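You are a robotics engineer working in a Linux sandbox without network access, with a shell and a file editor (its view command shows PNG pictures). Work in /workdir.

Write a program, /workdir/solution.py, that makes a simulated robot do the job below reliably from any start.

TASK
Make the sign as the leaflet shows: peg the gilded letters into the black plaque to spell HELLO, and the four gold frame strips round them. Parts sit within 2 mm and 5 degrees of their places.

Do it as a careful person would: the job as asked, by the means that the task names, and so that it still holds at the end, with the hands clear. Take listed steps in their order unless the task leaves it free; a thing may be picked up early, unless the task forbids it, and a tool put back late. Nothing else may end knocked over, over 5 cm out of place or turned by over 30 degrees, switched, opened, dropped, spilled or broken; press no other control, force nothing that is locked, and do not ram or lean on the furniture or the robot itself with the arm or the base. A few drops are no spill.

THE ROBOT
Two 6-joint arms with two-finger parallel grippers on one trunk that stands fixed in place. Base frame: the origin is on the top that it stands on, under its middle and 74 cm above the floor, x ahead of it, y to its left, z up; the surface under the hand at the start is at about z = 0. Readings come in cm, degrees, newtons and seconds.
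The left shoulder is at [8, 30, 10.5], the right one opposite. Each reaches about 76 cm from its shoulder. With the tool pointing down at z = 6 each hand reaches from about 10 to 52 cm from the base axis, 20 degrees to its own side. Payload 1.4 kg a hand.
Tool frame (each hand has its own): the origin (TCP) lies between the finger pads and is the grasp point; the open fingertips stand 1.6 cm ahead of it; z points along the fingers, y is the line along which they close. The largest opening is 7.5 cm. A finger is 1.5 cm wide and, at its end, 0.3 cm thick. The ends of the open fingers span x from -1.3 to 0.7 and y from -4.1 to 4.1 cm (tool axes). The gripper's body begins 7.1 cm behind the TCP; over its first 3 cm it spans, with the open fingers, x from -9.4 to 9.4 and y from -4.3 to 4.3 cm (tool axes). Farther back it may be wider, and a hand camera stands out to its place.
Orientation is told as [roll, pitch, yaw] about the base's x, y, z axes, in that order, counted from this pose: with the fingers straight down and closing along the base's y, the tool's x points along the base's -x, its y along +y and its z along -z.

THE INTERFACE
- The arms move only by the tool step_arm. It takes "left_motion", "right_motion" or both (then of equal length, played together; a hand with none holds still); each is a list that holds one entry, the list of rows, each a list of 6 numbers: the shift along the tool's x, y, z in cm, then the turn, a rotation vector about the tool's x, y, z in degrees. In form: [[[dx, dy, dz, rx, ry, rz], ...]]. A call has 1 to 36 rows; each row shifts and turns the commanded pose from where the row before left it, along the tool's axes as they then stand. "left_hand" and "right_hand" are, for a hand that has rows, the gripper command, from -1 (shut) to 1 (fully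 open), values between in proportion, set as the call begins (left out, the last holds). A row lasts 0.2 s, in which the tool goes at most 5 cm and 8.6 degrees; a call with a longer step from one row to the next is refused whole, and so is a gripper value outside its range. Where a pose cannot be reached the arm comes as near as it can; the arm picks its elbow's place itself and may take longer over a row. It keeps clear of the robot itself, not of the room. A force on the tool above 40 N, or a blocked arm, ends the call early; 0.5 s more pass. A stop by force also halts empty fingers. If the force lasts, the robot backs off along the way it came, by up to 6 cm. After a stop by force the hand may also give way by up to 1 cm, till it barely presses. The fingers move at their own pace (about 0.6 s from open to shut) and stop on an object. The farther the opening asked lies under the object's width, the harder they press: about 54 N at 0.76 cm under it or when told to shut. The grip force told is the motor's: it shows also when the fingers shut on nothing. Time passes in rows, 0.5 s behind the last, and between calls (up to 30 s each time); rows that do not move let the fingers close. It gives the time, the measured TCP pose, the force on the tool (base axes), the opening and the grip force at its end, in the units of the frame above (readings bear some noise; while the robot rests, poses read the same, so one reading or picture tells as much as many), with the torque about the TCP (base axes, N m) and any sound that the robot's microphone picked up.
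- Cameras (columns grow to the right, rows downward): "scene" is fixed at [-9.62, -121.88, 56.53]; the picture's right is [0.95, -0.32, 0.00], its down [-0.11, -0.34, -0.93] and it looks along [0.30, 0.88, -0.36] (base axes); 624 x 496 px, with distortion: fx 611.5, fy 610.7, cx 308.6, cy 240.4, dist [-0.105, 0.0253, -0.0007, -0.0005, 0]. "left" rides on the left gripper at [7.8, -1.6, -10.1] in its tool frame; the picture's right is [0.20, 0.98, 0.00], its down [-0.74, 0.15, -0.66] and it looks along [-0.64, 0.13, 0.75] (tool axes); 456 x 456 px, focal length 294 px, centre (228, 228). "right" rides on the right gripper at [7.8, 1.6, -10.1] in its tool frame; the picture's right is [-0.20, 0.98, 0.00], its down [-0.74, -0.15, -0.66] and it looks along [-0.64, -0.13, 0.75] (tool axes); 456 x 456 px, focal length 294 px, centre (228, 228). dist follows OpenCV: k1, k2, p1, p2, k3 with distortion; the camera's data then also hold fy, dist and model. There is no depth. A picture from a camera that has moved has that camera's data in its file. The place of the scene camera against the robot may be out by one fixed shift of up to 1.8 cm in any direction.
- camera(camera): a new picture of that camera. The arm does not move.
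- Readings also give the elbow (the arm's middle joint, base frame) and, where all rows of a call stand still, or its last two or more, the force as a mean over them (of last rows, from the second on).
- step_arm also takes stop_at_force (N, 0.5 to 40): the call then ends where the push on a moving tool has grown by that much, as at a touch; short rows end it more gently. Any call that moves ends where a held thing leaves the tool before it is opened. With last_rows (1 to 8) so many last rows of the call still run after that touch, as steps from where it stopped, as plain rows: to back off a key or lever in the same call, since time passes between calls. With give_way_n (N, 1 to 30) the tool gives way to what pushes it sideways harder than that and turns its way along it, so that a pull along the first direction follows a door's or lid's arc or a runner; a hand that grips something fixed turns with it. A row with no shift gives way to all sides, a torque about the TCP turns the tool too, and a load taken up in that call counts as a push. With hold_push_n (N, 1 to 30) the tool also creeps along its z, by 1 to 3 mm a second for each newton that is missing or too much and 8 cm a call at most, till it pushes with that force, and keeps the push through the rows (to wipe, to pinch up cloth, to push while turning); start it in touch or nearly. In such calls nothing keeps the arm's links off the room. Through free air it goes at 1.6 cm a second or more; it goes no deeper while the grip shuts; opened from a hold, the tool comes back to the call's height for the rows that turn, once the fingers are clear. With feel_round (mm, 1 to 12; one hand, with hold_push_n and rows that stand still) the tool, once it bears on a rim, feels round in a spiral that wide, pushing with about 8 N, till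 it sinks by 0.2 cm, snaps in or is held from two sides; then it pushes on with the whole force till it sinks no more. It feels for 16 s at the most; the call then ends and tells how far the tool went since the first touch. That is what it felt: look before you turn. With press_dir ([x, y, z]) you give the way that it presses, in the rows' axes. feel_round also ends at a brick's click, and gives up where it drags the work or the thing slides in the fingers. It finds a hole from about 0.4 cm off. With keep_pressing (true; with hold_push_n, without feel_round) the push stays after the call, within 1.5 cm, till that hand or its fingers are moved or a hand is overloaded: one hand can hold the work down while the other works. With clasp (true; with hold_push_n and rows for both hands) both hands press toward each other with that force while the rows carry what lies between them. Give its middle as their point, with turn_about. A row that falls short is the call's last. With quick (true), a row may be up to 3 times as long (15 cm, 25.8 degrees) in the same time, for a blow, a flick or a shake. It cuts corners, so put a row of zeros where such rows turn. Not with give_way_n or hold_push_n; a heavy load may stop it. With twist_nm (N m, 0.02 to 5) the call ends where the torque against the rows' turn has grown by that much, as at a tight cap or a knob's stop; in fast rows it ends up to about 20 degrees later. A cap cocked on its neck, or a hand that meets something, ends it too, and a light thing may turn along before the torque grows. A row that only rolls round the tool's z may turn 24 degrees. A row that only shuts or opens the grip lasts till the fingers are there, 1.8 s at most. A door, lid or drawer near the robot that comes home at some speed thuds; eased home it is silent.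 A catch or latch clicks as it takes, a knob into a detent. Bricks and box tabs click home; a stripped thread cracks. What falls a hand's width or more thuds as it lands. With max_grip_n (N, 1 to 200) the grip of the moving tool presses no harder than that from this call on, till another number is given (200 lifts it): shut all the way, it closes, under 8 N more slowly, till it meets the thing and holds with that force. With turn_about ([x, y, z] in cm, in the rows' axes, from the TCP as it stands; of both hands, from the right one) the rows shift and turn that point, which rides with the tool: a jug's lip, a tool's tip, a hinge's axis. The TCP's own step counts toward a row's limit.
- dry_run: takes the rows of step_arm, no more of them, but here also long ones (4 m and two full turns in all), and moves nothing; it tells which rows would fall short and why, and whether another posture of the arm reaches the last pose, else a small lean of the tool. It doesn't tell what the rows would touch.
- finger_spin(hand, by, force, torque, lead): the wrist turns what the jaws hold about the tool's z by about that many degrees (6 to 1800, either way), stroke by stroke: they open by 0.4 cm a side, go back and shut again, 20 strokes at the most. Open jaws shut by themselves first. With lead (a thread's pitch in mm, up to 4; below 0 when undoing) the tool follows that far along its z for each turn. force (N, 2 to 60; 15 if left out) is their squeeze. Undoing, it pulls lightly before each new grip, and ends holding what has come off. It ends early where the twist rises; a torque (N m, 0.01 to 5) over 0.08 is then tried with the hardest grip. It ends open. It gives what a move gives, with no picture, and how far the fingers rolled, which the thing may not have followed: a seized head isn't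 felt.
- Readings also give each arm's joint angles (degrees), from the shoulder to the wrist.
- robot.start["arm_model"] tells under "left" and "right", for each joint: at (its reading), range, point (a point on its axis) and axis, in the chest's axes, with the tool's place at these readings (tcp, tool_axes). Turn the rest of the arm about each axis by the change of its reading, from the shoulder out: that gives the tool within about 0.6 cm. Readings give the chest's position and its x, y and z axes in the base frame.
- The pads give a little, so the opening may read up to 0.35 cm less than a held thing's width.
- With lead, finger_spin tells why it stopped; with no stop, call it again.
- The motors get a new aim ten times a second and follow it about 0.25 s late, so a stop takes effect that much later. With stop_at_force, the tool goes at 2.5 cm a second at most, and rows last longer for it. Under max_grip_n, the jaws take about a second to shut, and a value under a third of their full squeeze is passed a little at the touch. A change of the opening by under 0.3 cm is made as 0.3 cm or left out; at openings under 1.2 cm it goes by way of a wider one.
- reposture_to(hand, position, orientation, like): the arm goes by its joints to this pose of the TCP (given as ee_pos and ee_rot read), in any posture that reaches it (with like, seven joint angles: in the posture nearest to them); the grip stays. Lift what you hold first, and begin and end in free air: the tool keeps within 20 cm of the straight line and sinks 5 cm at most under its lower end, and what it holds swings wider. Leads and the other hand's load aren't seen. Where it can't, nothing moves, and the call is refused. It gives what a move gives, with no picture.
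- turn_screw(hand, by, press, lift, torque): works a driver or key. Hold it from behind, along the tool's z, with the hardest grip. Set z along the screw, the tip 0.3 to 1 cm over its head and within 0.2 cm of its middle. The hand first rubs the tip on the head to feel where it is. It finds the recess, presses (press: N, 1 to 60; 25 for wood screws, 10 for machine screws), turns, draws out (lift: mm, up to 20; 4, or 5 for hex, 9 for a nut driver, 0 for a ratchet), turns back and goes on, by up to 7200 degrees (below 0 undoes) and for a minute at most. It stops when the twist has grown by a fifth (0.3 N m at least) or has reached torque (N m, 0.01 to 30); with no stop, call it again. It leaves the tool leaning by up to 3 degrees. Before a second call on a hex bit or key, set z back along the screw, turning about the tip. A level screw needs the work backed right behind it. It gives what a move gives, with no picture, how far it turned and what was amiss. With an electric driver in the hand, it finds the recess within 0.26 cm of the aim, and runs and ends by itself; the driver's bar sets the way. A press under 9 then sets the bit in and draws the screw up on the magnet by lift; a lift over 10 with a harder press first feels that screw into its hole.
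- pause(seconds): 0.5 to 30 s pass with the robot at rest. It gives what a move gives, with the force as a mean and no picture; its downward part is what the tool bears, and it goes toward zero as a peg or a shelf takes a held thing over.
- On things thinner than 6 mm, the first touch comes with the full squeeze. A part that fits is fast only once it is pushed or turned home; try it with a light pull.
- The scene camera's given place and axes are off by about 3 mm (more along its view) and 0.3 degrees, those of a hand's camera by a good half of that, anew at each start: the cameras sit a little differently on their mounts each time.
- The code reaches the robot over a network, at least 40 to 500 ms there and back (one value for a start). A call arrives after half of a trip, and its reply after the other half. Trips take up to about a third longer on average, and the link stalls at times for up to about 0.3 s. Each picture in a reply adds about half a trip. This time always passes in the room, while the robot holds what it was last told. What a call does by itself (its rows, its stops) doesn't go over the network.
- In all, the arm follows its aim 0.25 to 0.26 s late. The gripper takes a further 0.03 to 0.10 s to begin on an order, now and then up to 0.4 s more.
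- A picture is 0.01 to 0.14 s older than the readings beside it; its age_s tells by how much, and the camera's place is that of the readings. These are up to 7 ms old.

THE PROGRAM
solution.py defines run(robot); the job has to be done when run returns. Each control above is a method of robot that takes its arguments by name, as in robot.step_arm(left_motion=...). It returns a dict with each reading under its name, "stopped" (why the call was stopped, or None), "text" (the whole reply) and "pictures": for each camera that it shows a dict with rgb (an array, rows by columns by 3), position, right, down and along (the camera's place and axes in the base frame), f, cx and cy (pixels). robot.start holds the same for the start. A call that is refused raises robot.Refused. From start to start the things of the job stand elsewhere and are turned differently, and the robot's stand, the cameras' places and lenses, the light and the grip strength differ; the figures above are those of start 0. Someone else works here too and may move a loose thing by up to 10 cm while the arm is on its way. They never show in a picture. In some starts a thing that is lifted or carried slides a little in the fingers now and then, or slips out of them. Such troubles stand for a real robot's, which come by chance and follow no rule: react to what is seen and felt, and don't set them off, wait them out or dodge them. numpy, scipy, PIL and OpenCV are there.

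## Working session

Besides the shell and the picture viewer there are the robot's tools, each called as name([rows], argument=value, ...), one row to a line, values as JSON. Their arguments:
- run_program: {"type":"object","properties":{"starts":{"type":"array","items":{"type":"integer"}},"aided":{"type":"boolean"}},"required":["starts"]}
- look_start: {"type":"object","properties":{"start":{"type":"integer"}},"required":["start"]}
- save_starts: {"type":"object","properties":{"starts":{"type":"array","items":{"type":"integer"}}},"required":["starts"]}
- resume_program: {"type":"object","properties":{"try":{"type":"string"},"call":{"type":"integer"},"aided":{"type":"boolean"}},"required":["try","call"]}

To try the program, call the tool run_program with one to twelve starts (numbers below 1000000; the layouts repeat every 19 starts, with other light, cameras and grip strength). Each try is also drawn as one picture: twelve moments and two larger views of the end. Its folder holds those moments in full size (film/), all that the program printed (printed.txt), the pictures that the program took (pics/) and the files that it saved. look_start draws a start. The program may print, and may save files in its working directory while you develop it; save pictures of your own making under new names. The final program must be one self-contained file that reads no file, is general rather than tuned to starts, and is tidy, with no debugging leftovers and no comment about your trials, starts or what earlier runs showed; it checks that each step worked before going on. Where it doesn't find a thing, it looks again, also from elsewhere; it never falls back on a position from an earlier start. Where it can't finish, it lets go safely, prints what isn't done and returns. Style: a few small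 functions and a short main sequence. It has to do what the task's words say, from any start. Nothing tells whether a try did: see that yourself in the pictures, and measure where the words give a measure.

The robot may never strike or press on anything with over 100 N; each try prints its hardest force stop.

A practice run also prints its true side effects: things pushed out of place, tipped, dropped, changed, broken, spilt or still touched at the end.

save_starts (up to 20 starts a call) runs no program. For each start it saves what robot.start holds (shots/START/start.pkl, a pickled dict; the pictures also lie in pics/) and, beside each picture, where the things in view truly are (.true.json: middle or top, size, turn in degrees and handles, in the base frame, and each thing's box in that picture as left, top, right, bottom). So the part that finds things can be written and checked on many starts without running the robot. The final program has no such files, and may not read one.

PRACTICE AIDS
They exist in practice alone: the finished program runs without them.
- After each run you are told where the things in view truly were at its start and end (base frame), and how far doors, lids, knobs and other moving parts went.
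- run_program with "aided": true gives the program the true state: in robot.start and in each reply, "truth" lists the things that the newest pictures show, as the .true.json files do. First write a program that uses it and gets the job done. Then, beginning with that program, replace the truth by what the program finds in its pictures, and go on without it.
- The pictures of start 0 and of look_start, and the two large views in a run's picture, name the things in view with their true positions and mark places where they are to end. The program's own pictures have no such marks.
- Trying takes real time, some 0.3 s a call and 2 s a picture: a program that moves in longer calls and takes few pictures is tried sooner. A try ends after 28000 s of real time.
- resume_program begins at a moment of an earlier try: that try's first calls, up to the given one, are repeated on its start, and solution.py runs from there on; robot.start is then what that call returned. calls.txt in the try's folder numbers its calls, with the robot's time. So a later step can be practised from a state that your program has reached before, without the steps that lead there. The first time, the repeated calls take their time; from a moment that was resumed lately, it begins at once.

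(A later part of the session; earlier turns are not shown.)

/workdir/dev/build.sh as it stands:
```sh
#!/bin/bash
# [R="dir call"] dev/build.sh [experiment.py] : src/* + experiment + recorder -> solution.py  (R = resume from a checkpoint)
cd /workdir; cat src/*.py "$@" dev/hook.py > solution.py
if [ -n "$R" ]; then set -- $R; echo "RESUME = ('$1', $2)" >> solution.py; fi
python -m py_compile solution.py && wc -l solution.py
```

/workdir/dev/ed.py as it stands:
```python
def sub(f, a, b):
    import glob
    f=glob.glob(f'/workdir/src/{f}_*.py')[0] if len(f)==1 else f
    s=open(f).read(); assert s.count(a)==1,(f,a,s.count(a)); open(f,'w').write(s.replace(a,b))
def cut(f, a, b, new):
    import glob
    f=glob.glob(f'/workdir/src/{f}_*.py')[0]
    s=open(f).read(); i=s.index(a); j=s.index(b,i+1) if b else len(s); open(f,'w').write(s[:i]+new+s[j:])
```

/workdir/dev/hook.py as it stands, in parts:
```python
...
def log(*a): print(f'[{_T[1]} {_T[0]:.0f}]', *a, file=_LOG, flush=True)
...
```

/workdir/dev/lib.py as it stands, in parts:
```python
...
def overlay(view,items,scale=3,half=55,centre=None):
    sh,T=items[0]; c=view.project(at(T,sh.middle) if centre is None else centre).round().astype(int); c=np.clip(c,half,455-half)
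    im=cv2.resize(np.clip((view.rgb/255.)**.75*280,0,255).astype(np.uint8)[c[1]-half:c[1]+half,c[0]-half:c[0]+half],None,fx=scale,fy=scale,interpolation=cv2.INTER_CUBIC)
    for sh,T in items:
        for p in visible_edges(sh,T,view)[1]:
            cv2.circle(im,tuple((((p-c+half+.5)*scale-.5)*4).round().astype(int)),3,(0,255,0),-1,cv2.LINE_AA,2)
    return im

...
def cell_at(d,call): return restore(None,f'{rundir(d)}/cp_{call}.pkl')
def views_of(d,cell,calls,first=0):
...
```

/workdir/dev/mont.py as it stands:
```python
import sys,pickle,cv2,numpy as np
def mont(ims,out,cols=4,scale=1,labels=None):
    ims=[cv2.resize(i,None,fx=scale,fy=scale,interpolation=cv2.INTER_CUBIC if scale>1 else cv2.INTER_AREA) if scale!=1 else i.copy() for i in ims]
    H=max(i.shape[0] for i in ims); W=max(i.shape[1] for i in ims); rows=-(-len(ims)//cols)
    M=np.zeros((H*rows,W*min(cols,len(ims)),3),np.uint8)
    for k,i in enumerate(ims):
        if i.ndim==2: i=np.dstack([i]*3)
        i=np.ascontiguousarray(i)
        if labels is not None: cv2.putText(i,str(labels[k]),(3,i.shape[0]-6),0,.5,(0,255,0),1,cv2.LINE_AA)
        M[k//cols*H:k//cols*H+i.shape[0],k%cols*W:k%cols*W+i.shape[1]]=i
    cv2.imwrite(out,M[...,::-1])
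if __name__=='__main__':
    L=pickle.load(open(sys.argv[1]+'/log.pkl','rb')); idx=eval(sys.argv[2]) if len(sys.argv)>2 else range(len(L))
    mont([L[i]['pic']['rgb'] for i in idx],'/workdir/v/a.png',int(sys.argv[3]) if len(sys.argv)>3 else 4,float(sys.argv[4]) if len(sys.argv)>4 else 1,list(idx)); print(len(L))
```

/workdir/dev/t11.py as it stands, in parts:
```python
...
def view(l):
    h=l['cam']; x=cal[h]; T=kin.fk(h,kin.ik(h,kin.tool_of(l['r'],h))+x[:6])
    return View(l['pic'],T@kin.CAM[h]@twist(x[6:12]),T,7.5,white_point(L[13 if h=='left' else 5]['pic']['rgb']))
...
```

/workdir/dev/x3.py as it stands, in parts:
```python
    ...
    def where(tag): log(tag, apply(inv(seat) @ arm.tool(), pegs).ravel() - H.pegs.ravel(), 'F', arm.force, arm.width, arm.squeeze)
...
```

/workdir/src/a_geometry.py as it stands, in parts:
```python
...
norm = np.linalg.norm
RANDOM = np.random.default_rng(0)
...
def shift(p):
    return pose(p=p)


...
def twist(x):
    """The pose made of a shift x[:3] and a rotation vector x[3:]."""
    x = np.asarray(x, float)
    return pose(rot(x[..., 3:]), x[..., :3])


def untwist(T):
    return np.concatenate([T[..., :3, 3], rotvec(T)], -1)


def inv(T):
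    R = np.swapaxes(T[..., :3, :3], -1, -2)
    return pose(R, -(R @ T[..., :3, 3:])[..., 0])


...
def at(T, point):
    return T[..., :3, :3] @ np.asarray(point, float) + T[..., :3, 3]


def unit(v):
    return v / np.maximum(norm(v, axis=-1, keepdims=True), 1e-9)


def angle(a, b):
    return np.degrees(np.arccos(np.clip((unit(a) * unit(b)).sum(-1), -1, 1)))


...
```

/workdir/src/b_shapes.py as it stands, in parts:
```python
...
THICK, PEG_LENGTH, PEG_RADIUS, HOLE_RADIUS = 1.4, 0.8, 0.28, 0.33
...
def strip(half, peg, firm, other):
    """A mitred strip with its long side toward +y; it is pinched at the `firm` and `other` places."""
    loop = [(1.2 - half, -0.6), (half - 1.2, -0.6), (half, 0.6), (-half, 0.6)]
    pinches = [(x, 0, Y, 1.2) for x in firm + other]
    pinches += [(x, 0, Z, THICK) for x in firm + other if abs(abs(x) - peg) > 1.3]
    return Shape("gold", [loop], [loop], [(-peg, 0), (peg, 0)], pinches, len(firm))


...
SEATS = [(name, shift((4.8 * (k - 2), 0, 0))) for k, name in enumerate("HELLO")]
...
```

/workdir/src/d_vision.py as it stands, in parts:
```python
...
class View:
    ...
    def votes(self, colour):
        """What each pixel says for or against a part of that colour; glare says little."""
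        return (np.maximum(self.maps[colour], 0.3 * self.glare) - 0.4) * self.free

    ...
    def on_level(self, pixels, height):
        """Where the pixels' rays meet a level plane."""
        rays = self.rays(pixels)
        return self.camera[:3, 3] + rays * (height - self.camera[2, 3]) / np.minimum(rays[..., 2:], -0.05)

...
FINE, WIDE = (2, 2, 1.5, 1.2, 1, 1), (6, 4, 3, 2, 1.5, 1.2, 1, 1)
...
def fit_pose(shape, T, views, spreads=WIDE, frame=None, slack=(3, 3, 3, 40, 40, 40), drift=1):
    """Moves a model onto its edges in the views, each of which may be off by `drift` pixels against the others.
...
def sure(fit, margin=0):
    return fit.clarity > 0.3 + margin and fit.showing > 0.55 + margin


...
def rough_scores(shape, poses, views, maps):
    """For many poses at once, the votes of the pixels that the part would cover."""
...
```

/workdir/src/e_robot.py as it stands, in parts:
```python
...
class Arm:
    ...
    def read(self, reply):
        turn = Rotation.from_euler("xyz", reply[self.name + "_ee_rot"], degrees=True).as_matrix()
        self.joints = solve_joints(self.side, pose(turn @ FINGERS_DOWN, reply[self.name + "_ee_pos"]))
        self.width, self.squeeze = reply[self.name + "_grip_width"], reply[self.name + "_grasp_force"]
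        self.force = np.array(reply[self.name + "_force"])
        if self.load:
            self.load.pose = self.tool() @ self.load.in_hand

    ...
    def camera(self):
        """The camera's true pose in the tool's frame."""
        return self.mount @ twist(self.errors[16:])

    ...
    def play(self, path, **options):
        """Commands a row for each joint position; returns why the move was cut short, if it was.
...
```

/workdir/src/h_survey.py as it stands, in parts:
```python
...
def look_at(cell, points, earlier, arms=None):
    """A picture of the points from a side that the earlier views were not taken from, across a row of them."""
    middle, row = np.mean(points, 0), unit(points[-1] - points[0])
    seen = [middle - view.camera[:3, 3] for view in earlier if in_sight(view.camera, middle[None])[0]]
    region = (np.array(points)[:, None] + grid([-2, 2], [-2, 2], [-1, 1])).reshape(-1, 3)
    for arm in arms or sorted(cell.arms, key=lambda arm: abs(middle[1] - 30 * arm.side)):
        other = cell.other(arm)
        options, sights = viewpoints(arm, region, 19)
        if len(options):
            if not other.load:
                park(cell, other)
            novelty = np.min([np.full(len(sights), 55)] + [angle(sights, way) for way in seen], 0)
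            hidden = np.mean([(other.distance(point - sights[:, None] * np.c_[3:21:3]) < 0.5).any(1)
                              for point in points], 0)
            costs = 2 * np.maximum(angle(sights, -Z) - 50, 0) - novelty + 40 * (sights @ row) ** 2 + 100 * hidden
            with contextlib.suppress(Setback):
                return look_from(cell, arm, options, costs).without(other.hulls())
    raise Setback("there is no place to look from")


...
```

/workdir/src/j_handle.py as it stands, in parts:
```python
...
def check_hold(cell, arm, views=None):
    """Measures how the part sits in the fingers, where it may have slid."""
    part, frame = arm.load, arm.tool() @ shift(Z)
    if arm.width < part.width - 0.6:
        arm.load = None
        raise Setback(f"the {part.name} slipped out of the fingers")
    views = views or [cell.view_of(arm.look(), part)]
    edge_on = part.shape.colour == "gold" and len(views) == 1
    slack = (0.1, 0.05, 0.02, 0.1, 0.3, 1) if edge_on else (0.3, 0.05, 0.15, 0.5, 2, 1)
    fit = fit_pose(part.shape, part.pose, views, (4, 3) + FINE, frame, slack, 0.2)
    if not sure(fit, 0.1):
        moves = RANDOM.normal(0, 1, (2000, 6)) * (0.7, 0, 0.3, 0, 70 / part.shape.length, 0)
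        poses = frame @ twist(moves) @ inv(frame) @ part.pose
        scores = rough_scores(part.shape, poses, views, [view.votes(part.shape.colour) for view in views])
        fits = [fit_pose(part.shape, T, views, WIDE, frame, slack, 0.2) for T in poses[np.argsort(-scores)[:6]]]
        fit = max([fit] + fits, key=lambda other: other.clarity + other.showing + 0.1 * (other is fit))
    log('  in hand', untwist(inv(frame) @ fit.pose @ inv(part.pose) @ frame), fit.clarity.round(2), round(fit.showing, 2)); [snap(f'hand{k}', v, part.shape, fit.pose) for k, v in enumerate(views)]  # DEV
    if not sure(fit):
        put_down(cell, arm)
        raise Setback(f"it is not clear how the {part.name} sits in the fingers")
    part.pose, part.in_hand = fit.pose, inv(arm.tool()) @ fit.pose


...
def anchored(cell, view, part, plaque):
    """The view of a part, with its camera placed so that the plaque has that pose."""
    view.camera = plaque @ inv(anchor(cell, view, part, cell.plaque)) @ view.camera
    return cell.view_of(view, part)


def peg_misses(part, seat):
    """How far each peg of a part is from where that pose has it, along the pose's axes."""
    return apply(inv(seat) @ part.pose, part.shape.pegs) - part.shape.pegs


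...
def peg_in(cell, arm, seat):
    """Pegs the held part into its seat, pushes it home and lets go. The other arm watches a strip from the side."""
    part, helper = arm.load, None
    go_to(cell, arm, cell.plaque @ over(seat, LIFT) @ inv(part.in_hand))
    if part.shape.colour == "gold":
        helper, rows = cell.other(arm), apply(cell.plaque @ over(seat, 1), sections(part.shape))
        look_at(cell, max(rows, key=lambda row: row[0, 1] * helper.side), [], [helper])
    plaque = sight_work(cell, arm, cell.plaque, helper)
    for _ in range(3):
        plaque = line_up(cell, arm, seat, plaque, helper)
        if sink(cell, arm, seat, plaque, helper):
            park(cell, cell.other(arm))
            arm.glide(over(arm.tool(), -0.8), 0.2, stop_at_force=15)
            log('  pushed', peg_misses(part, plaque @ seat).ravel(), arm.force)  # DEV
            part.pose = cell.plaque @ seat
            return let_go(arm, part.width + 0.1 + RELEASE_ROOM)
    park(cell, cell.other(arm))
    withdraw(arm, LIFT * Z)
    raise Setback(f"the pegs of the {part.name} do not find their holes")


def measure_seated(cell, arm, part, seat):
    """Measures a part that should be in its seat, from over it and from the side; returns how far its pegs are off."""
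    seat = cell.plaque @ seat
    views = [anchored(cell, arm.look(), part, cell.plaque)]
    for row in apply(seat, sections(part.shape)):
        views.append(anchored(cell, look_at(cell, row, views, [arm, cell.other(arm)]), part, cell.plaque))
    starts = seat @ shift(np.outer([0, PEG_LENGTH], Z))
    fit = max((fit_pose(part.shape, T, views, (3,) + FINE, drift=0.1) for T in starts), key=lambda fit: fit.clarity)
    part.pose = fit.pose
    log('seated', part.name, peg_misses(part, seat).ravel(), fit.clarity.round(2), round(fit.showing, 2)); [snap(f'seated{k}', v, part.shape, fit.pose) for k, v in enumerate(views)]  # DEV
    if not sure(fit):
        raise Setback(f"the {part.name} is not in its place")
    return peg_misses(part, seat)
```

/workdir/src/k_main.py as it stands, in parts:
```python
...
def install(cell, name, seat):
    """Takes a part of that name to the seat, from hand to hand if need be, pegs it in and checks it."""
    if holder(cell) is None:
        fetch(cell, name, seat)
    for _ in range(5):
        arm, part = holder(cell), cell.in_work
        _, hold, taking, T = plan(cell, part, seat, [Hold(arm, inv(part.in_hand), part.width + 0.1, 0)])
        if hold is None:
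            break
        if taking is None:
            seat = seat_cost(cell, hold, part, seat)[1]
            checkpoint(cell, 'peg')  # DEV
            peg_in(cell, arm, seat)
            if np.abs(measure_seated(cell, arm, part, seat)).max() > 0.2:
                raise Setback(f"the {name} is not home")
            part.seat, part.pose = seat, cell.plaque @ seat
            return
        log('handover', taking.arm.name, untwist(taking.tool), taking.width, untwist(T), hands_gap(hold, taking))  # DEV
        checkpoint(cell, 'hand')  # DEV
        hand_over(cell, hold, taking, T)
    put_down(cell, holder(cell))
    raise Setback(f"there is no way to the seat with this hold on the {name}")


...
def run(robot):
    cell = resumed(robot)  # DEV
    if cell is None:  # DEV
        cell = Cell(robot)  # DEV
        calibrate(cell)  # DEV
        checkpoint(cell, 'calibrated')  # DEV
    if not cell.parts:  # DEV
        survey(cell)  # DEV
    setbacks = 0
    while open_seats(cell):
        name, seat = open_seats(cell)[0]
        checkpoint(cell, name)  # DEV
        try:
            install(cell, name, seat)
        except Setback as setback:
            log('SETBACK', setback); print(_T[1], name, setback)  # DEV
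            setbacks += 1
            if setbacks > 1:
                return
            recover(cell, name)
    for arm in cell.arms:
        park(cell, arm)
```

View /workdir/v/a.png

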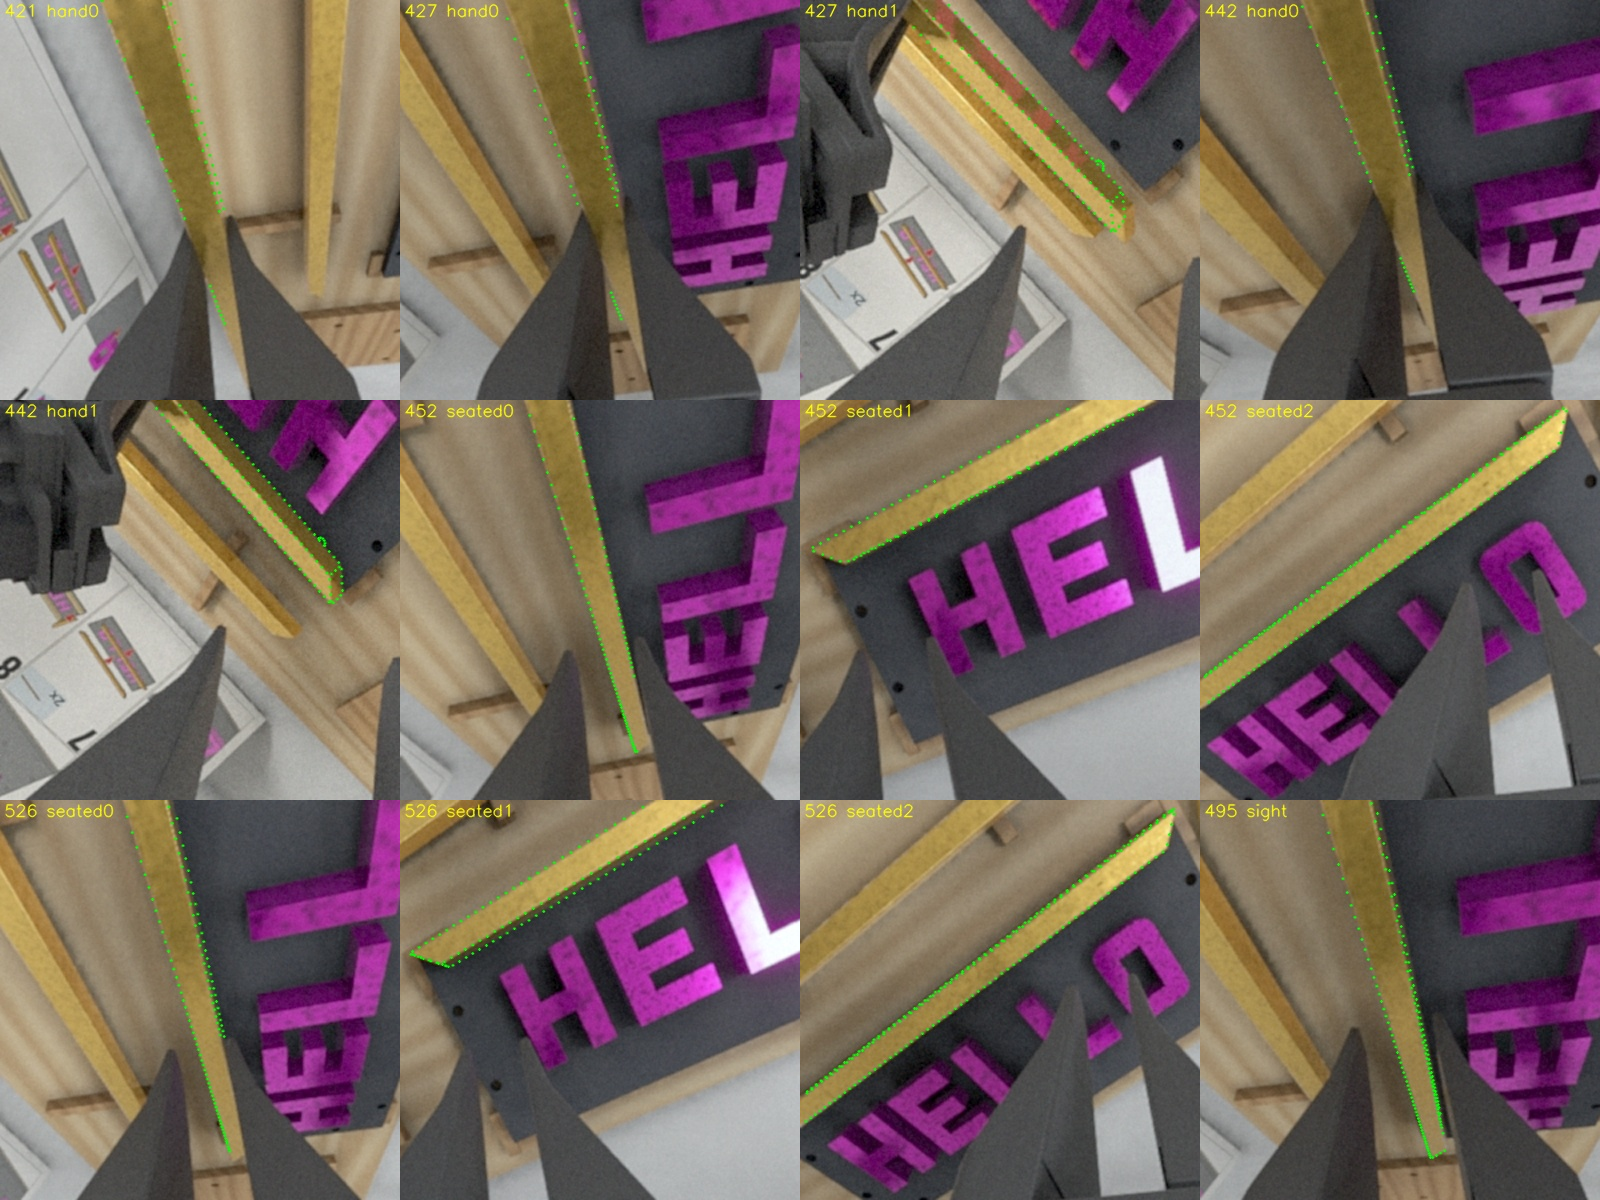

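```bash
cd /workdir && cat > dev/t32.py <<'EOF'
exec(open('/workdir/dev/lib.py').read())
cell=cell_at('015',501); part=[a.load for a in cell.arms if a.load][0]; seat=cell.plaque@SEATS[5][1]; part.pose=seat
V=views_of('015',cell,[448,450,452,522,524,526,442,441,473,475,477,479,481],408); log=lambda*a:0
for k in V: V[k]=anchored(cell,V[k],part,cell.plaque)
for ks in ([448,450,452],[522,524,526],[441,442],[473,475,477,479,481]):
    vs=[V[k] for k in ks if k in V]; print([ (k,unit(at(inv(seat),V[k].camera[:3,3])-at(inv(seat),V[k].on_level(V[k].centre-(0,100),3))).round(2).tolist()) for k in ks if k in V])
    for slack in ((3,3,3,40,40,40),(.1,.1,.3,.3,2,.5),(.03,.03,.3,.1,2,.1)):
        f=fit_pose(part.shape,seat,vs,(3,)+FINE,slack=slack,drift=.1); part.pose=f.pose; print('   ',peg_misses(part,seat).ravel(),untwist(inv(seat)@f.pose)[3:],f.clarity.round(2))
ims=[overlay(V[k],[(part.shape,seat)],5,40,at(seat,x*X)) for k,x in ((442,-13),(450,-13),(452,13),(524,-13),(526,13),(448,3),(442,-5),(524,-5))]
mont(ims,'v/a.png',4)
EOF
python dev/t32.py
```

```text
[(448, [0.62, -0.03, 0.79]), (450, [0.1, -0.03, 0.99]), (452, [0.02, 0.06, 1.0])]
    [-0.07  0.21 -0.16 -0.07  0.13 -0.32] [ 3.99  0.37 -0.2 ] 0.67
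    [-0.07  0.19 -0.15 -0.07  0.11 -0.21] [ 3.57  0.13 -0.2 ] 0.67
    [-0.03  0.18 -0.16 -0.03  0.11 -0.18] [ 3.43  0.04 -0.17] 0.67
[(522, [0.59, -0.09, 0.8]), (524, [0.11, -0.14, 0.98]), (526, [-0.03, 0.16, 0.99])]
    [ 0.02 -0.06 -0.22  0.02 -0.06 -0.03] [-1.68 -0.47 -0.01] 0.57
    [ 0.02 -0.07 -0.21  0.02 -0.08 -0.07] [-2.05 -0.32 -0.03] 0.58
    [ 0.01 -0.07 -0.16  0.01 -0.08 -0.13] [-1.95 -0.08 -0.03] 0.57
[(441, [0.61, -0.03, 0.79]), (442, [-0.09, -0.59, 0.8])]
    [-0.03  0.28 -0.09 -0.03  0.22 -0.28] [ 3.08  0.46 -0.16] 0.63
    [ 0.01  0.06 -0.07  0.01 -0.04 -0.08] [-2.73  0.04 -0.25] 0.64
    [ 0.01  0.01 -0.    0.01 -0.03 -0.02] [-2.64  0.04 -0.1 ] 0.64
[(479, [-0.05, -0.16, 0.99]), (481, [0.25, -0.77, 0.59])]
    [-0.04  0.15 -0.   -0.04  0.11  0.03] [ 3.17 -0.09 -0.09] 0.66
    [-0.03  0.13 -0.   -0.03  0.09  0.01] [ 2.69 -0.04 -0.08] 0.65
    [-0.01  0.12  0.01 -0.01  0.1   0.01] [ 2.72 -0.   -0.05] 0.64
```

View /workdir/v/a.png

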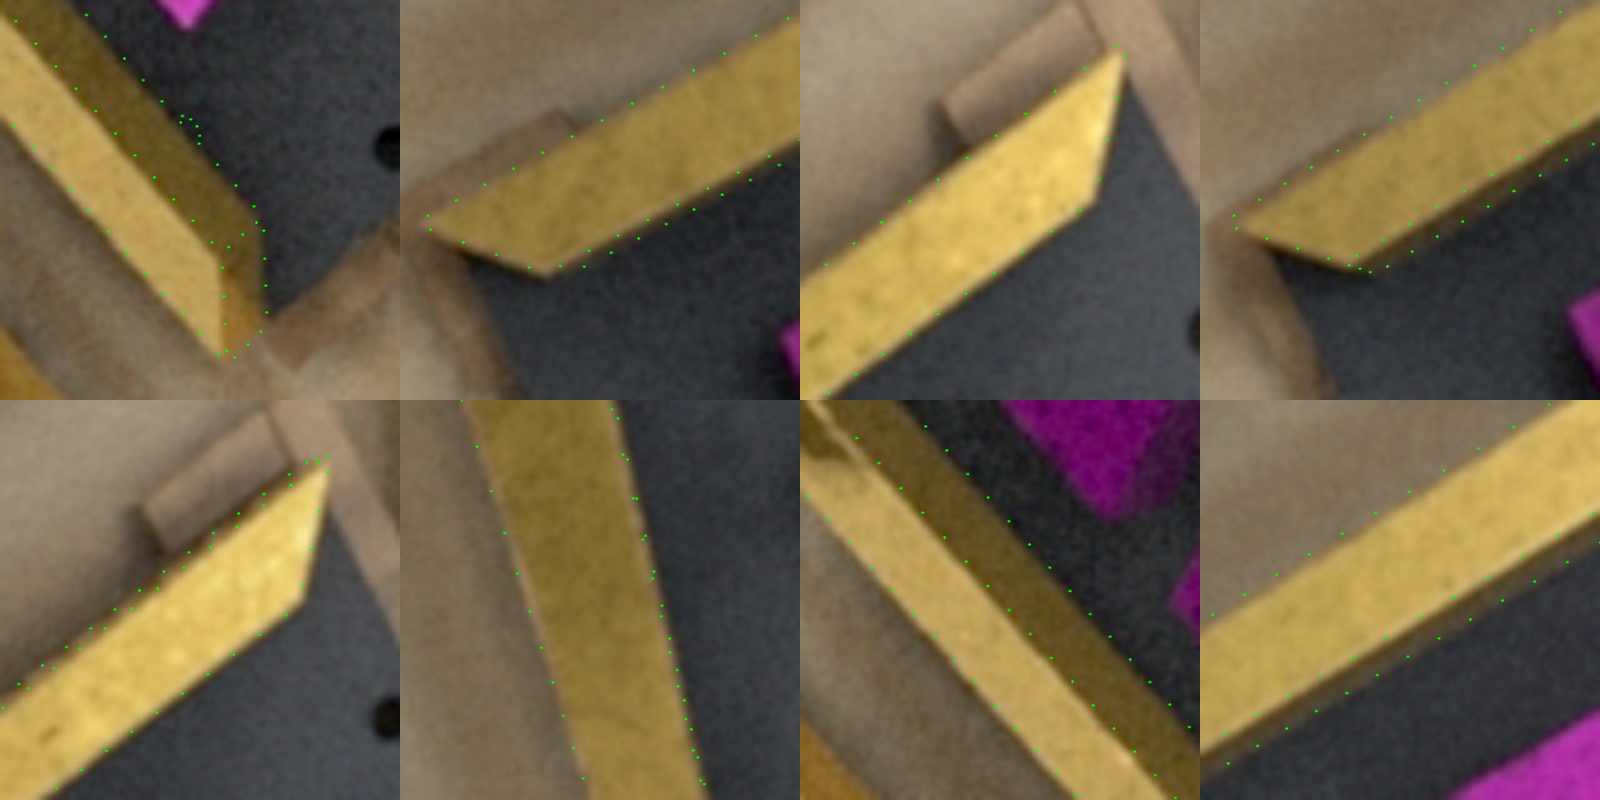

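```bash
cd /workdir && cat > dev/t33.py <<'EOF'
exec(open('/workdir/dev/lib.py').read())
cell=cell_at('015',501); part=[a.load for a in cell.arms if a.load][0]; seat=cell.plaque@SEATS[5][1]; part.pose=seat
V=views_of('015',cell,[448,450,452,522,524,526,442,441,473,475,477,479,481],408); log=lambda*a:0
for k in V: V[k]=anchored(cell,V[k],part,cell.plaque)
base=part.shape
def inset(sh,w,top,bot):
    s=copy.copy(sh); e=sh.edges.copy(); body=e[:,0,2]>-1e-6
    n=(e[:,2]+e[:,3]); c=(e[:,2]*e[:,3]).sum(1); n=n/(1+c)[:,None]
    e[body,0]-=(n*np.where(n[:,2:]>0,(w,w,top),(w,w,bot)))[body]; s.edges=e
    s.body=[copy.copy(p) for p in sh.body]
    for p in s.body: p.offsets=p.offsets-np.r_[[w]*(len(p.offsets)-2),top,bot]
    return s
for w,top,bot in [(0,0,0),(.03,.03,.03),(.05,.05,.05),(.07,.07,.07),(.05,0,.05),(.07,0,.07),(.05,.05,0),(.09,.05,.05)]:
    sh=inset(base,w,top,bot); o=[]
    for ks in ([448,450,452],[522,524,526],[441,442],[479,481],list(V)):
        f=fit_pose(sh,seat,[V[k] for k in ks if k in V],FINE,frame=seat,slack=(.1,.1,.3,.3,2,.5),drift=.1); u=untwist(inv(seat)@f.pose); o.append(f'y{u[1]:5.2f} z{u[2]:5.2f} r{u[3]:4.1f} c{f.clarity:.3f}')
    print(w,top,bot,' | '.join(o))
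for name,k in (('H',0),('E',1),('O',4)):
  p=[p for p in cell.parts if p.name==name][0]
  for w in (0,.02,.04,.06):
    f=fit_pose(inset(p.shape,w,w,w),p.pose,list(V.values()),FINE,frame=p.pose,drift=.1); print(name,w,untwist(inv(p.pose)@f.pose),f.clarity.round(3))
EOF
python dev/t33.py
```

```text
0 0 0 y 0.04 z-0.24 r 0.6 c0.641 | y-0.02 z-0.12 r-0.5 c0.574 | y 0.10 z-0.09 r-0.3 c0.613 | y 0.06 z-0.04 r 0.6 c0.637 | y 0.03 z-0.02 r 0.7 c0.573
0.03 0.03 0.03 y 0.01 z 0.11 r 0.6 c0.598 | y-0.02 z-0.05 r-0.2 c0.550 | y 0.08 z 0.00 r-0.2 c0.575 | y 0.02 z 0.01 r 0.6 c0.718 | y 0.01 z 0.03 r 0.7 c0.566
0.05 0.05 0.05 y 0.01 z 0.36 r 0.6 c0.552 | y 0.00 z 0.05 r 0.2 c0.516 | y 0.12 z-0.05 r 0.2 c0.527 | y 0.01 z 0.02 r 0.5 c0.692 | y 0.02 z 0.06 r 0.8 c0.516
0.07 0.07 0.07 y-0.00 z 0.59 r 0.5 c0.499 | y 0.00 z 0.11 r 0.2 c0.446 | y 0.13 z-0.06 r 0.1 c0.493 | y 0.01 z 0.02 r 0.3 c0.601 | y 0.02 z 0.09 r 0.8 c0.445
0.05 0 0.05 y 0.01 z 0.31 r 0.6 c0.551 | y-0.00 z 0.01 r 0.2 c0.515 | y 0.11 z-0.09 r 0.1 c0.551 | y 0.01 z-0.02 r 0.6 c0.696 | y 0.02 z 0.02 r 0.9 c0.520
0.07 0 0.07 y-0.00 z 0.53 r 0.5 c0.488 | y-0.00 z 0.05 r 0.2 c0.450 | y 0.14 z-0.14 r 0.1 c0.507 | y 0.01 z-0.03 r 0.4 c0.630 | y 0.02 z 0.01 r 0.8 c0.457
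0.05 0.05 0 y 0.01 z 0.36 r 0.6 c0.549 | y-0.00 z 0.06 r 0.2 c0.520 | y 0.11 z-0.04 r 0.1 c0.553 | y 0.01 z 0.03 r 0.6 c0.695 | y 0.02 z 0.07 r 0.9 c0.521
0.09 0.05 0.05 y-0.02 z 0.79 r 0.4 c0.464 | y 0.00 z 0.19 r 0.2 c0.381 | y 0.10 z 0.01 r 0.2 c0.468 | y 0.01 z-0.01 r 0.2 c0.551 | y 0.02 z 0.08 r 0.7 c0.395
H 0 [-0.08  0.03 -0.04 -0.66  0.31 -0.03] 0.408
H 0.02 [-0.1  -0.   -0.03 -0.97  0.43  0.05] 0.407
H 0.04 [-0.02  0.01  0.04 -0.65  0.65  0.09] 0.386
H 0.06 [ 0.02  0.01  0.09 -0.62  0.86  0.05] 0.37
E 0 [-0.12 -0.05 -0.07 -0.87  0.45  0.74] 0.544
E 0.02 [-0.06 -0.04 -0.01 -0.73  0.79  0.7 ] 0.503
E 0.04 [-0.01 -0.03  0.05 -0.7   1.12  0.66] 0.45
E 0.06 [ 0.07 -0.01  0.12 -0.7   1.34  0.77] 0.397
O 0 [ 0.  0.  0.  0.  0. -0.] 0.0
O 0.02 [ 0.  0.  0.  0.  0. -0.] 0.0
O 0.04 [ 0.  0.  0.  0.  0. -0.] 0.0
O 0.06 [ 0.  0.  0.  0.  0. -0.] 0.0
```

```bash
cd /workdir && python - <<'EOF'
exec(open('/workdir/dev/ed.py').read())
sub('b','''    """A mitred strip with its long side toward +y; it is pinched at the `firm` and `other` places."""
    loop = [(1.2 - half, -0.6), (half - 1.2, -0.6), (half, 0.6), (-half, 0.6)]''','''    """A mitred strip with its long side toward +y; it is pinched at the `firm` and `other` places.

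    Its edges are rounded, so it looks a shade slimmer than it is.
    """
    loop = [(1.21 - half, -0.58), (half - 1.21, -0.58), (half - 0.05, 0.58), (0.05 - half, 0.58)]''')
sub('b','pinches, len(firm))','pinches, len(firm), heights=(0.02, THICK - 0.02))')
sub('h','''costs = 2 * np.maximum(angle(sights, -Z) - 50, 0) - novelty + 40''','''costs = (angle(sights, -Z) - 38) ** 2 / 25 - novelty + 40''')
cut('j','''    edge_on = part''','''    log('  in hand''','''    edge_on = part.shape.colour == "gold" and len(views) == 1
    slack = (0.1, 0.05, 0.02, 0.1, 0.3, 1) if edge_on else (0.3, 0.05, 0.15, 0.3, 2, 1)
    starts = part.pose @ shift(np.outer([0, -0.9, 0.9] if len(views) > 1 else [0], X))
    fits = [fit_pose(part.shape, T, views, (4, 3) + FINE, frame, slack, 0.2) for T in starts]
    if not sure(fits[0], 0.1 * (not edge_on)):
        moves = RANDOM.normal(0, 1, (2000, 6)) * (0.2 if edge_on else 0.7, 0, 0.3, 0, 70 / part.shape.length, 0)
        poses = frame @ twist(moves) @ inv(frame) @ part.pose
        scores = rough_scores(part.shape, poses, views, [view.votes(part.shape.colour) for view in views])
        fits += [fit_pose(part.shape, T, views, WIDE, frame, slack, 0.2) for T in poses[np.argsort(-scores)[:6]]]
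    fit = max(fits, key=lambda fit: fit.clarity + fit.showing + 0.02 * (fit is fits[0]))
''')
sub('j','''            part.pose = cell.plaque @ seat
''','''            arm.play([arm.joints])
            part.pose = cell.plaque @ seat
''')
sub('j','''(3,) + FINE, drift=0.1) for T in starts), key=lambda fit: fit.clarity)''','''(3,) + FINE, seat, (0.1, 0.1, 0.3, 0.3, 2, 1), 0.1) for T in starts),
              key=lambda fit: fit.clarity)''')
sub('k','''            if np.abs(measure_seated(cell, arm, part, seat)).max() > 0.2:''','''            misses = measure_seated(cell, arm, part, seat)
            if norm(misses[:, :2], axis=1).max() > 0.2 or misses[:, 2].max() > 0.2:''')
sub('k','setbacks > 1','setbacks > 2')
EOF
dev/build.sh; free -m
```

```text
1722 solution.py
               total        used        free      shared  buff/cache   available
Mem:            3984         329        3543          13         333        3655
Swap:              0           0           0
```

run_program(starts=[0,1,5,12,13,18])

```text
start 0: the program ran to its end; ended at 806 s after 440 calls; force stops 0; side effects: sign short1 is still touched; picture: runs/016_start0/film.png
truly, at the start (base frame, cm): gilded letter middle [26.0, -36.7, 2.2], turned 0.0 degrees; gilded letter middle [17.7, 28.0, 1.1], turned -165.0 degrees; gilded letter middle [47.0, 34.0, 0.8], turned 21.0 degrees; gilded letter middle [38.5, 15.5, 2.4], turned -23.0 degrees; long frame strip middle [40.7, -5.0, 2.4], turned -90.0 degrees; long frame strip middle [45.3, -7.5, 2.4], turned -83.0 degrees; short frame strip middle [40.6, -44.7, 1.1], turned 166.0 degrees; short frame strip middle [37.0, -29.4, 2.3], turned -147.0 degrees; black sign plaque middle [30.1, -5.0, 1.8], turned -90.0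 degrees; sign leaflet middle [62.3, -9.8, 13.3], turned -87.0 degrees; sign project board middle [35.7, -5.0, 1.1], turned -90.0 degrees; thread spool middle [65.7, 62.0, 2.2], turned 90.0 degrees
truly, at the end (base frame, cm): gilded letter middle [30.1, 4.6, 2.7], turned 90.0 degrees; gilded letter middle [30.1, -0.2, 2.7], turned -91.0 degrees; gilded letter middle [30.1, -9.8, 2.7], turned -90.0 degrees; gilded letter middle [30.0, -5.0, 2.7], turned -91.0 degrees; gilded letter middle [30.0, -14.6, 2.7], turned -90.0 degrees; long frame strip middle [25.1, -5.0, 2.7], turned -90.0 degrees; long frame strip middle [35.1, -5.1, 2.7], turned 90.0 degrees; short frame strip middle [40.6, -44.7, 1.1], turned 166.0 degrees; short frame strip middle [29.9, 9.4, 5.6], turned -180.0 degrees; sign project board middle [35.7, -5.0, 1.1], turned -90.0 degrees; black sign plaque middle [30.1, -5.0, 1.8], turned -90.0 degrees; sign leaflet middle [62.3, -9.8, 13.3], turned -87.0 degrees
432 short strip there is no place to look from
436 short strip there is no place to look from
440 short strip there is no place to look from

start 1: the program ran to its end; ended at 1123 s after 634 calls; force stops 0; side effects: sign short1 is still touched; picture: runs/016_start1/film.png
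truly, at the start (base frame, cm): gilded letter middle [42.2, -31.3, 1.6], turned 20.0 degrees; gilded letter middle [45.2, 43.7, 1.1], turned -1.0 degrees; gilded letter middle [24.8, 40.4, 1.7], turned 169.0 degrees; gilded letter middle [35.4, 43.6, 1.8], turned 68.0 degrees; gilded letter middle [25.1, 28.0, 2.2], turned -175.0 degrees; long frame strip middle [40.7, 5.0, 2.4], turned -90.0 degrees; long frame strip middle [45.5, 5.0, 2.4], turned 90.0 degrees; short frame strip middle [34.8, -21.1, 2.3], turned 4.0 degrees; short frame strip middle [36.3, -14.2, 2.3], turned -174.0 degrees; sign project board middle [35.7, 5.0, 1.1], turned -90.0 degrees; black sign plaque middle [30.1, 5.0, 1.8], turned -90.0 degrees; sign leaflet middle [61.3, 1.4, 13.3], turned -87.0 degrees; masking tape middle [64.7, -62.0, 1.3], turned 110.0 degrees
truly, at the end (base frame, cm): gilded letter middle [30.1, 14.6, 2.7], turned 90.0 degrees; gilded letter middle [30.2, 9.8, 2.7], turned -90.0 degrees; gilded letter middle [30.1, 5.0, 2.7], turned -90.0 degrees; gilded letter middle [30.1, 0.2, 2.7], turned -90.0 degrees; gilded letter middle [30.1, -4.6, 2.7], turned -90.0 degrees; long frame strip middle [25.1, 5.1, 2.7], turned -90.0 degrees; long frame strip middle [35.1, 5.0, 2.7], turned 90.0 degrees; short frame strip middle [34.8, -21.1, 2.3], turned 4.0 degrees; short frame strip middle [30.1, 19.6, 5.9], turned -179.0 degrees; sign project board middle [35.7, 5.0, 1.1], turned -90.0 degrees; black sign plaque middle [30.1, 5.0, 1.8], turned -90.0 degrees; sign leaflet middle [61.3, 1.4, 13.3], turned -87.0 degrees; green flake pot middle [30.2, 27.5, -35.7], turned -90.0 degrees
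488 short strip stopped in row 24 (left hand): the held thing left the tool; the commanded pose is now the measured one
529 short strip no short strip is in sight and in reach
634 short strip there is no place to look from

start 5: the program ran to its end; ended at 1135 s after 545 calls; force stops 0; side effects: sign short1 is still touched; picture: runs/016_start5/film.png
truly, at the start (base frame, cm): gilded letter middle [46.7, 34.6, 2.2], turned -156.0 degrees; gilded letter middle [45.4, 44.2, 1.1], turned 116.0 degrees; gilded letter middle [28.3, 43.2, 1.6], turned 141.0 degrees; gilded letter middle [24.7, 26.0, 2.2], turned -174.0 degrees; long frame strip middle [40.7, 5.0, 2.4], turned -90.0 degrees; long frame strip middle [45.5, 5.0, 2.4], turned 90.0 degrees; short frame strip middle [46.0, -27.3, 2.2], turned -155.0 degrees; short frame strip middle [36.5, -27.9, 1.7], turned -88.0 degrees; sign project board middle [35.7, 5.0, 1.1], turned -90.0 degrees; black sign plaque middle [30.1, 5.0, 1.8], turned -90.0 degrees; sign leaflet middle [62.5, 5.2, 13.3], turned -91.0 degrees; masking tape middle [64.7, -62.0, 1.3], turned 110.0 degrees
truly, at the end (base frame, cm): gilded letter middle [30.1, 14.5, 2.7], turned -90.0 degrees; gilded letter middle [30.2, 9.7, 2.7], turned -90.0 degrees; gilded letter middle [30.1, 0.1, 2.7], turned -90.0 degrees; gilded letter middle [30.2, 5.0, 2.7], turned -90.0 degrees; gilded letter middle [30.1, -4.6, 2.7], turned -90.0 degrees; long frame strip middle [25.1, 5.0, 2.7], turned -90.0 degrees; long frame strip middle [35.2, 5.0, 2.7], turned 90.0 degrees; short frame strip middle [46.0, -27.3, 2.2], turned -155.0 degrees; short frame strip middle [29.9, 19.1, 6.0], turned -180.0 degrees; sign project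 board middle [35.7, 5.0, 1.1], turned -90.0 degrees; black sign plaque middle [30.1, 5.0, 1.8], turned -90.0 degrees; sign leaflet middle [62.5, 5.2, 13.3], turned -91.0 degrees
417 long strip the long strip slipped out of the fingers
541 short strip there is no place to look from
545 short strip there is no place to look from

start 12: the program ran to its end; ended at 988 s after 521 calls; force stops 0; side effects: sign short0 is still touched; picture: runs/016_start12/film.png
truly, at the start (base frame, cm): gilded letter middle [32.0, -31.5, 2.2], turned -158.0 degrees; gilded letter middle [22.7, 25.2, 1.7], turned -120.0 degrees; gilded letter middle [25.8, 42.8, 1.8], turned -51.0 degrees; gilded letter middle [17.5, 12.9, 1.8], turned -13.0 degrees; gilded letter middle [30.7, 24.0, 2.4], turned -90.0 degrees; long frame strip middle [40.7, 0.0, 2.4], turned -90.0 degrees; long frame strip middle [45.5, 0.0, 2.4], turned 90.0 degrees; short frame strip middle [47.9, -35.6, 1.7], turned -109.0 degrees; short frame strip middle [40.5, -30.4, 1.7], turned 101.0 degrees; sign project board middle [35.7, 0.0, 1.1], turned -90.0 degrees; black sign plaque middle [30.1, 0.0, 1.8], turned -90.0 degrees; sign leaflet middle [62.7, -4.3, 13.3], turned -92.0 degrees
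truly, at the end (base frame, cm): gilded letter middle [30.1, 9.6, 2.7], turned -90.0 degrees; gilded letter middle [30.1, 4.8, 2.7], turned -90.0 degrees; gilded letter middle [30.1, -0.1, 2.7], turned -90.0 degrees; gilded letter middle [30.1, -4.8, 2.7], turned -90.0 degrees; gilded letter middle [30.1, -9.7, 2.7], turned -90.0 degrees; long frame strip middle [25.1, 0.0, 2.7], turned -90.0 degrees; long frame strip middle [35.1, -0.1, 2.7], turned 90.0 degrees; short frame strip middle [33.5, 7.6, 14.5], turned -116.0 degrees; short frame strip middle [40.5, -30.4, 1.7], turned 101.0 degrees; sign project board middle [35.7, 0.0, 1.1], turned -90.0 degrees; black sign plaque middle [30.1, 0.0, 1.8], turned -90.0 degrees; sign leaflet middle [62.7, -4.3, 13.3], turned -92.0 degrees
174 H the H is not where it was
502 short strip the short strip is not where it was
521 short strip there is no free way for the arm

start 13: the program ran to its end; ended at 1164 s after 534 calls; force stops 0; side effects: none; picture: runs/016_start13/film.png
truly, at the start (base frame, cm): gilded letter middle [38.4, -23.8, 2.2], turned -170.0 degrees; gilded letter middle [27.7, 48.1, 1.5], turned -44.0 degrees; gilded letter middle [51.8, 40.3, 1.1], turned 9.0 degrees; gilded letter middle [40.1, 52.5, 1.8], turned -58.0 degrees; gilded letter middle [20.3, 42.1, 1.1], turned -164.0 degrees; long frame strip middle [40.7, 10.0, 2.4], turned -90.0 degrees; long frame strip middle [51.0, 9.1, 1.1], turned 87.0 degrees; short frame strip middle [45.3, -17.4, 2.4], turned 119.0 degrees; short frame strip middle [28.4, -23.3, 2.2], turned -51.0 degrees; masking tape middle [64.7, -57.0, 1.3], turned 110.0 degrees; sign project board middle [35.7, 10.0, 1.1], turned -90.0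 degrees; black sign plaque middle [30.1, 10.0, 1.8], turned -90.0 degrees; sign leaflet middle [62.6, 8.8, 13.3], turned -88.0 degrees
truly, at the end (base frame, cm): gilded letter middle [30.1, 10.0, 2.7], turned -90.0 degrees; gilded letter middle [30.1, 5.2, 2.7], turned -90.0 degrees; gilded letter middle [30.1, 0.4, 2.7], turned 90.0 degrees; long frame strip middle [35.2, 10.0, 2.7], turned 90.0 degrees; long frame strip middle [51.0, 9.1, 1.1], turned 87.0 degrees; short frame strip middle [45.3, -17.4, 2.4], turned 119.0 degrees; short frame strip middle [28.4, -23.3, 2.2], turned -51.0 degrees; black sign plaque middle [30.1, 10.0, 1.8], turned -90.0 degrees; sign project board middle [35.7, 10.0, 1.1], turned -90.0 degrees; sign leaflet middle [62.6, 8.8, 13.3], turned -88.0 degrees
371 long strip the long strip is not home
440 long strip the long strip is not home
534 long strip the long strip is not home

start 18: the program ran to its end; ended at 672 s after 305 calls; force stops 0; side effects: none; picture: runs/016_start18/film.png
truly, at the start (base frame, cm): gilded letter middle [37.7, -46.3, 1.7], turned 154.0 degrees; gilded letter middle [45.5, 15.7, 1.6], turned 33.0 degrees; gilded letter middle [13.0, 25.5, 1.1], turned -178.0 degrees; gilded letter middle [13.6, 14.8, 1.1], turned 110.0 degrees; gilded letter middle [39.6, 25.3, 1.9], turned -24.0 degrees; long frame strip middle [36.9, -10.0, 2.4], turned -94.0 degrees; long frame strip middle [40.5, -10.0, 2.4], turned 90.0 degrees; short frame strip middle [43.6, -34.3, 1.7], turned 9.0 degrees; short frame strip middle [27.5, -44.5, 2.2], turned 169.0 degrees; sign leaflet middle [57.1, -9.7, 13.3], turned -89.0 degrees; sign project board middle [30.7, -10.0, 1.1], turned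 -90.0 degrees; black sign plaque middle [25.1, -10.0, 1.8], turned -90.0 degrees; thread spool middle [60.7, 57.0, 2.2], turned 90.0 degrees
truly, at the end (base frame, cm): gilded letter middle [25.0, -0.5, 2.7], turned -90.0 degrees; gilded letter middle [25.0, -5.3, 2.7], turned -90.0 degrees; gilded letter middle [13.0, 25.5, 1.1], turned -178.0 degrees; gilded letter middle [25.1, -10.1, 2.7], turned -90.0 degrees; gilded letter middle [39.6, 25.3, 1.9], turned -24.0 degrees; long frame strip middle [36.9, -10.0, 2.4], turned -94.0 degrees; long frame strip middle [40.5, -10.0, 2.4], turned 90.0 degrees; short frame strip middle [43.6, -34.3, 1.7], turned 9.0 degrees; short frame strip middle [27.5, -44.5, 2.2], turned 169.0 degrees; black sign plaque middle [25.1, -10.0, 1.8], turned -90.0 degrees; sign project board middle [30.7, -10.0, 1.1], turned -90.0 degrees
289 L no L is in sight and in reach
297 L no L is in sight and in reach
305 L no L is in sight and in reach
```

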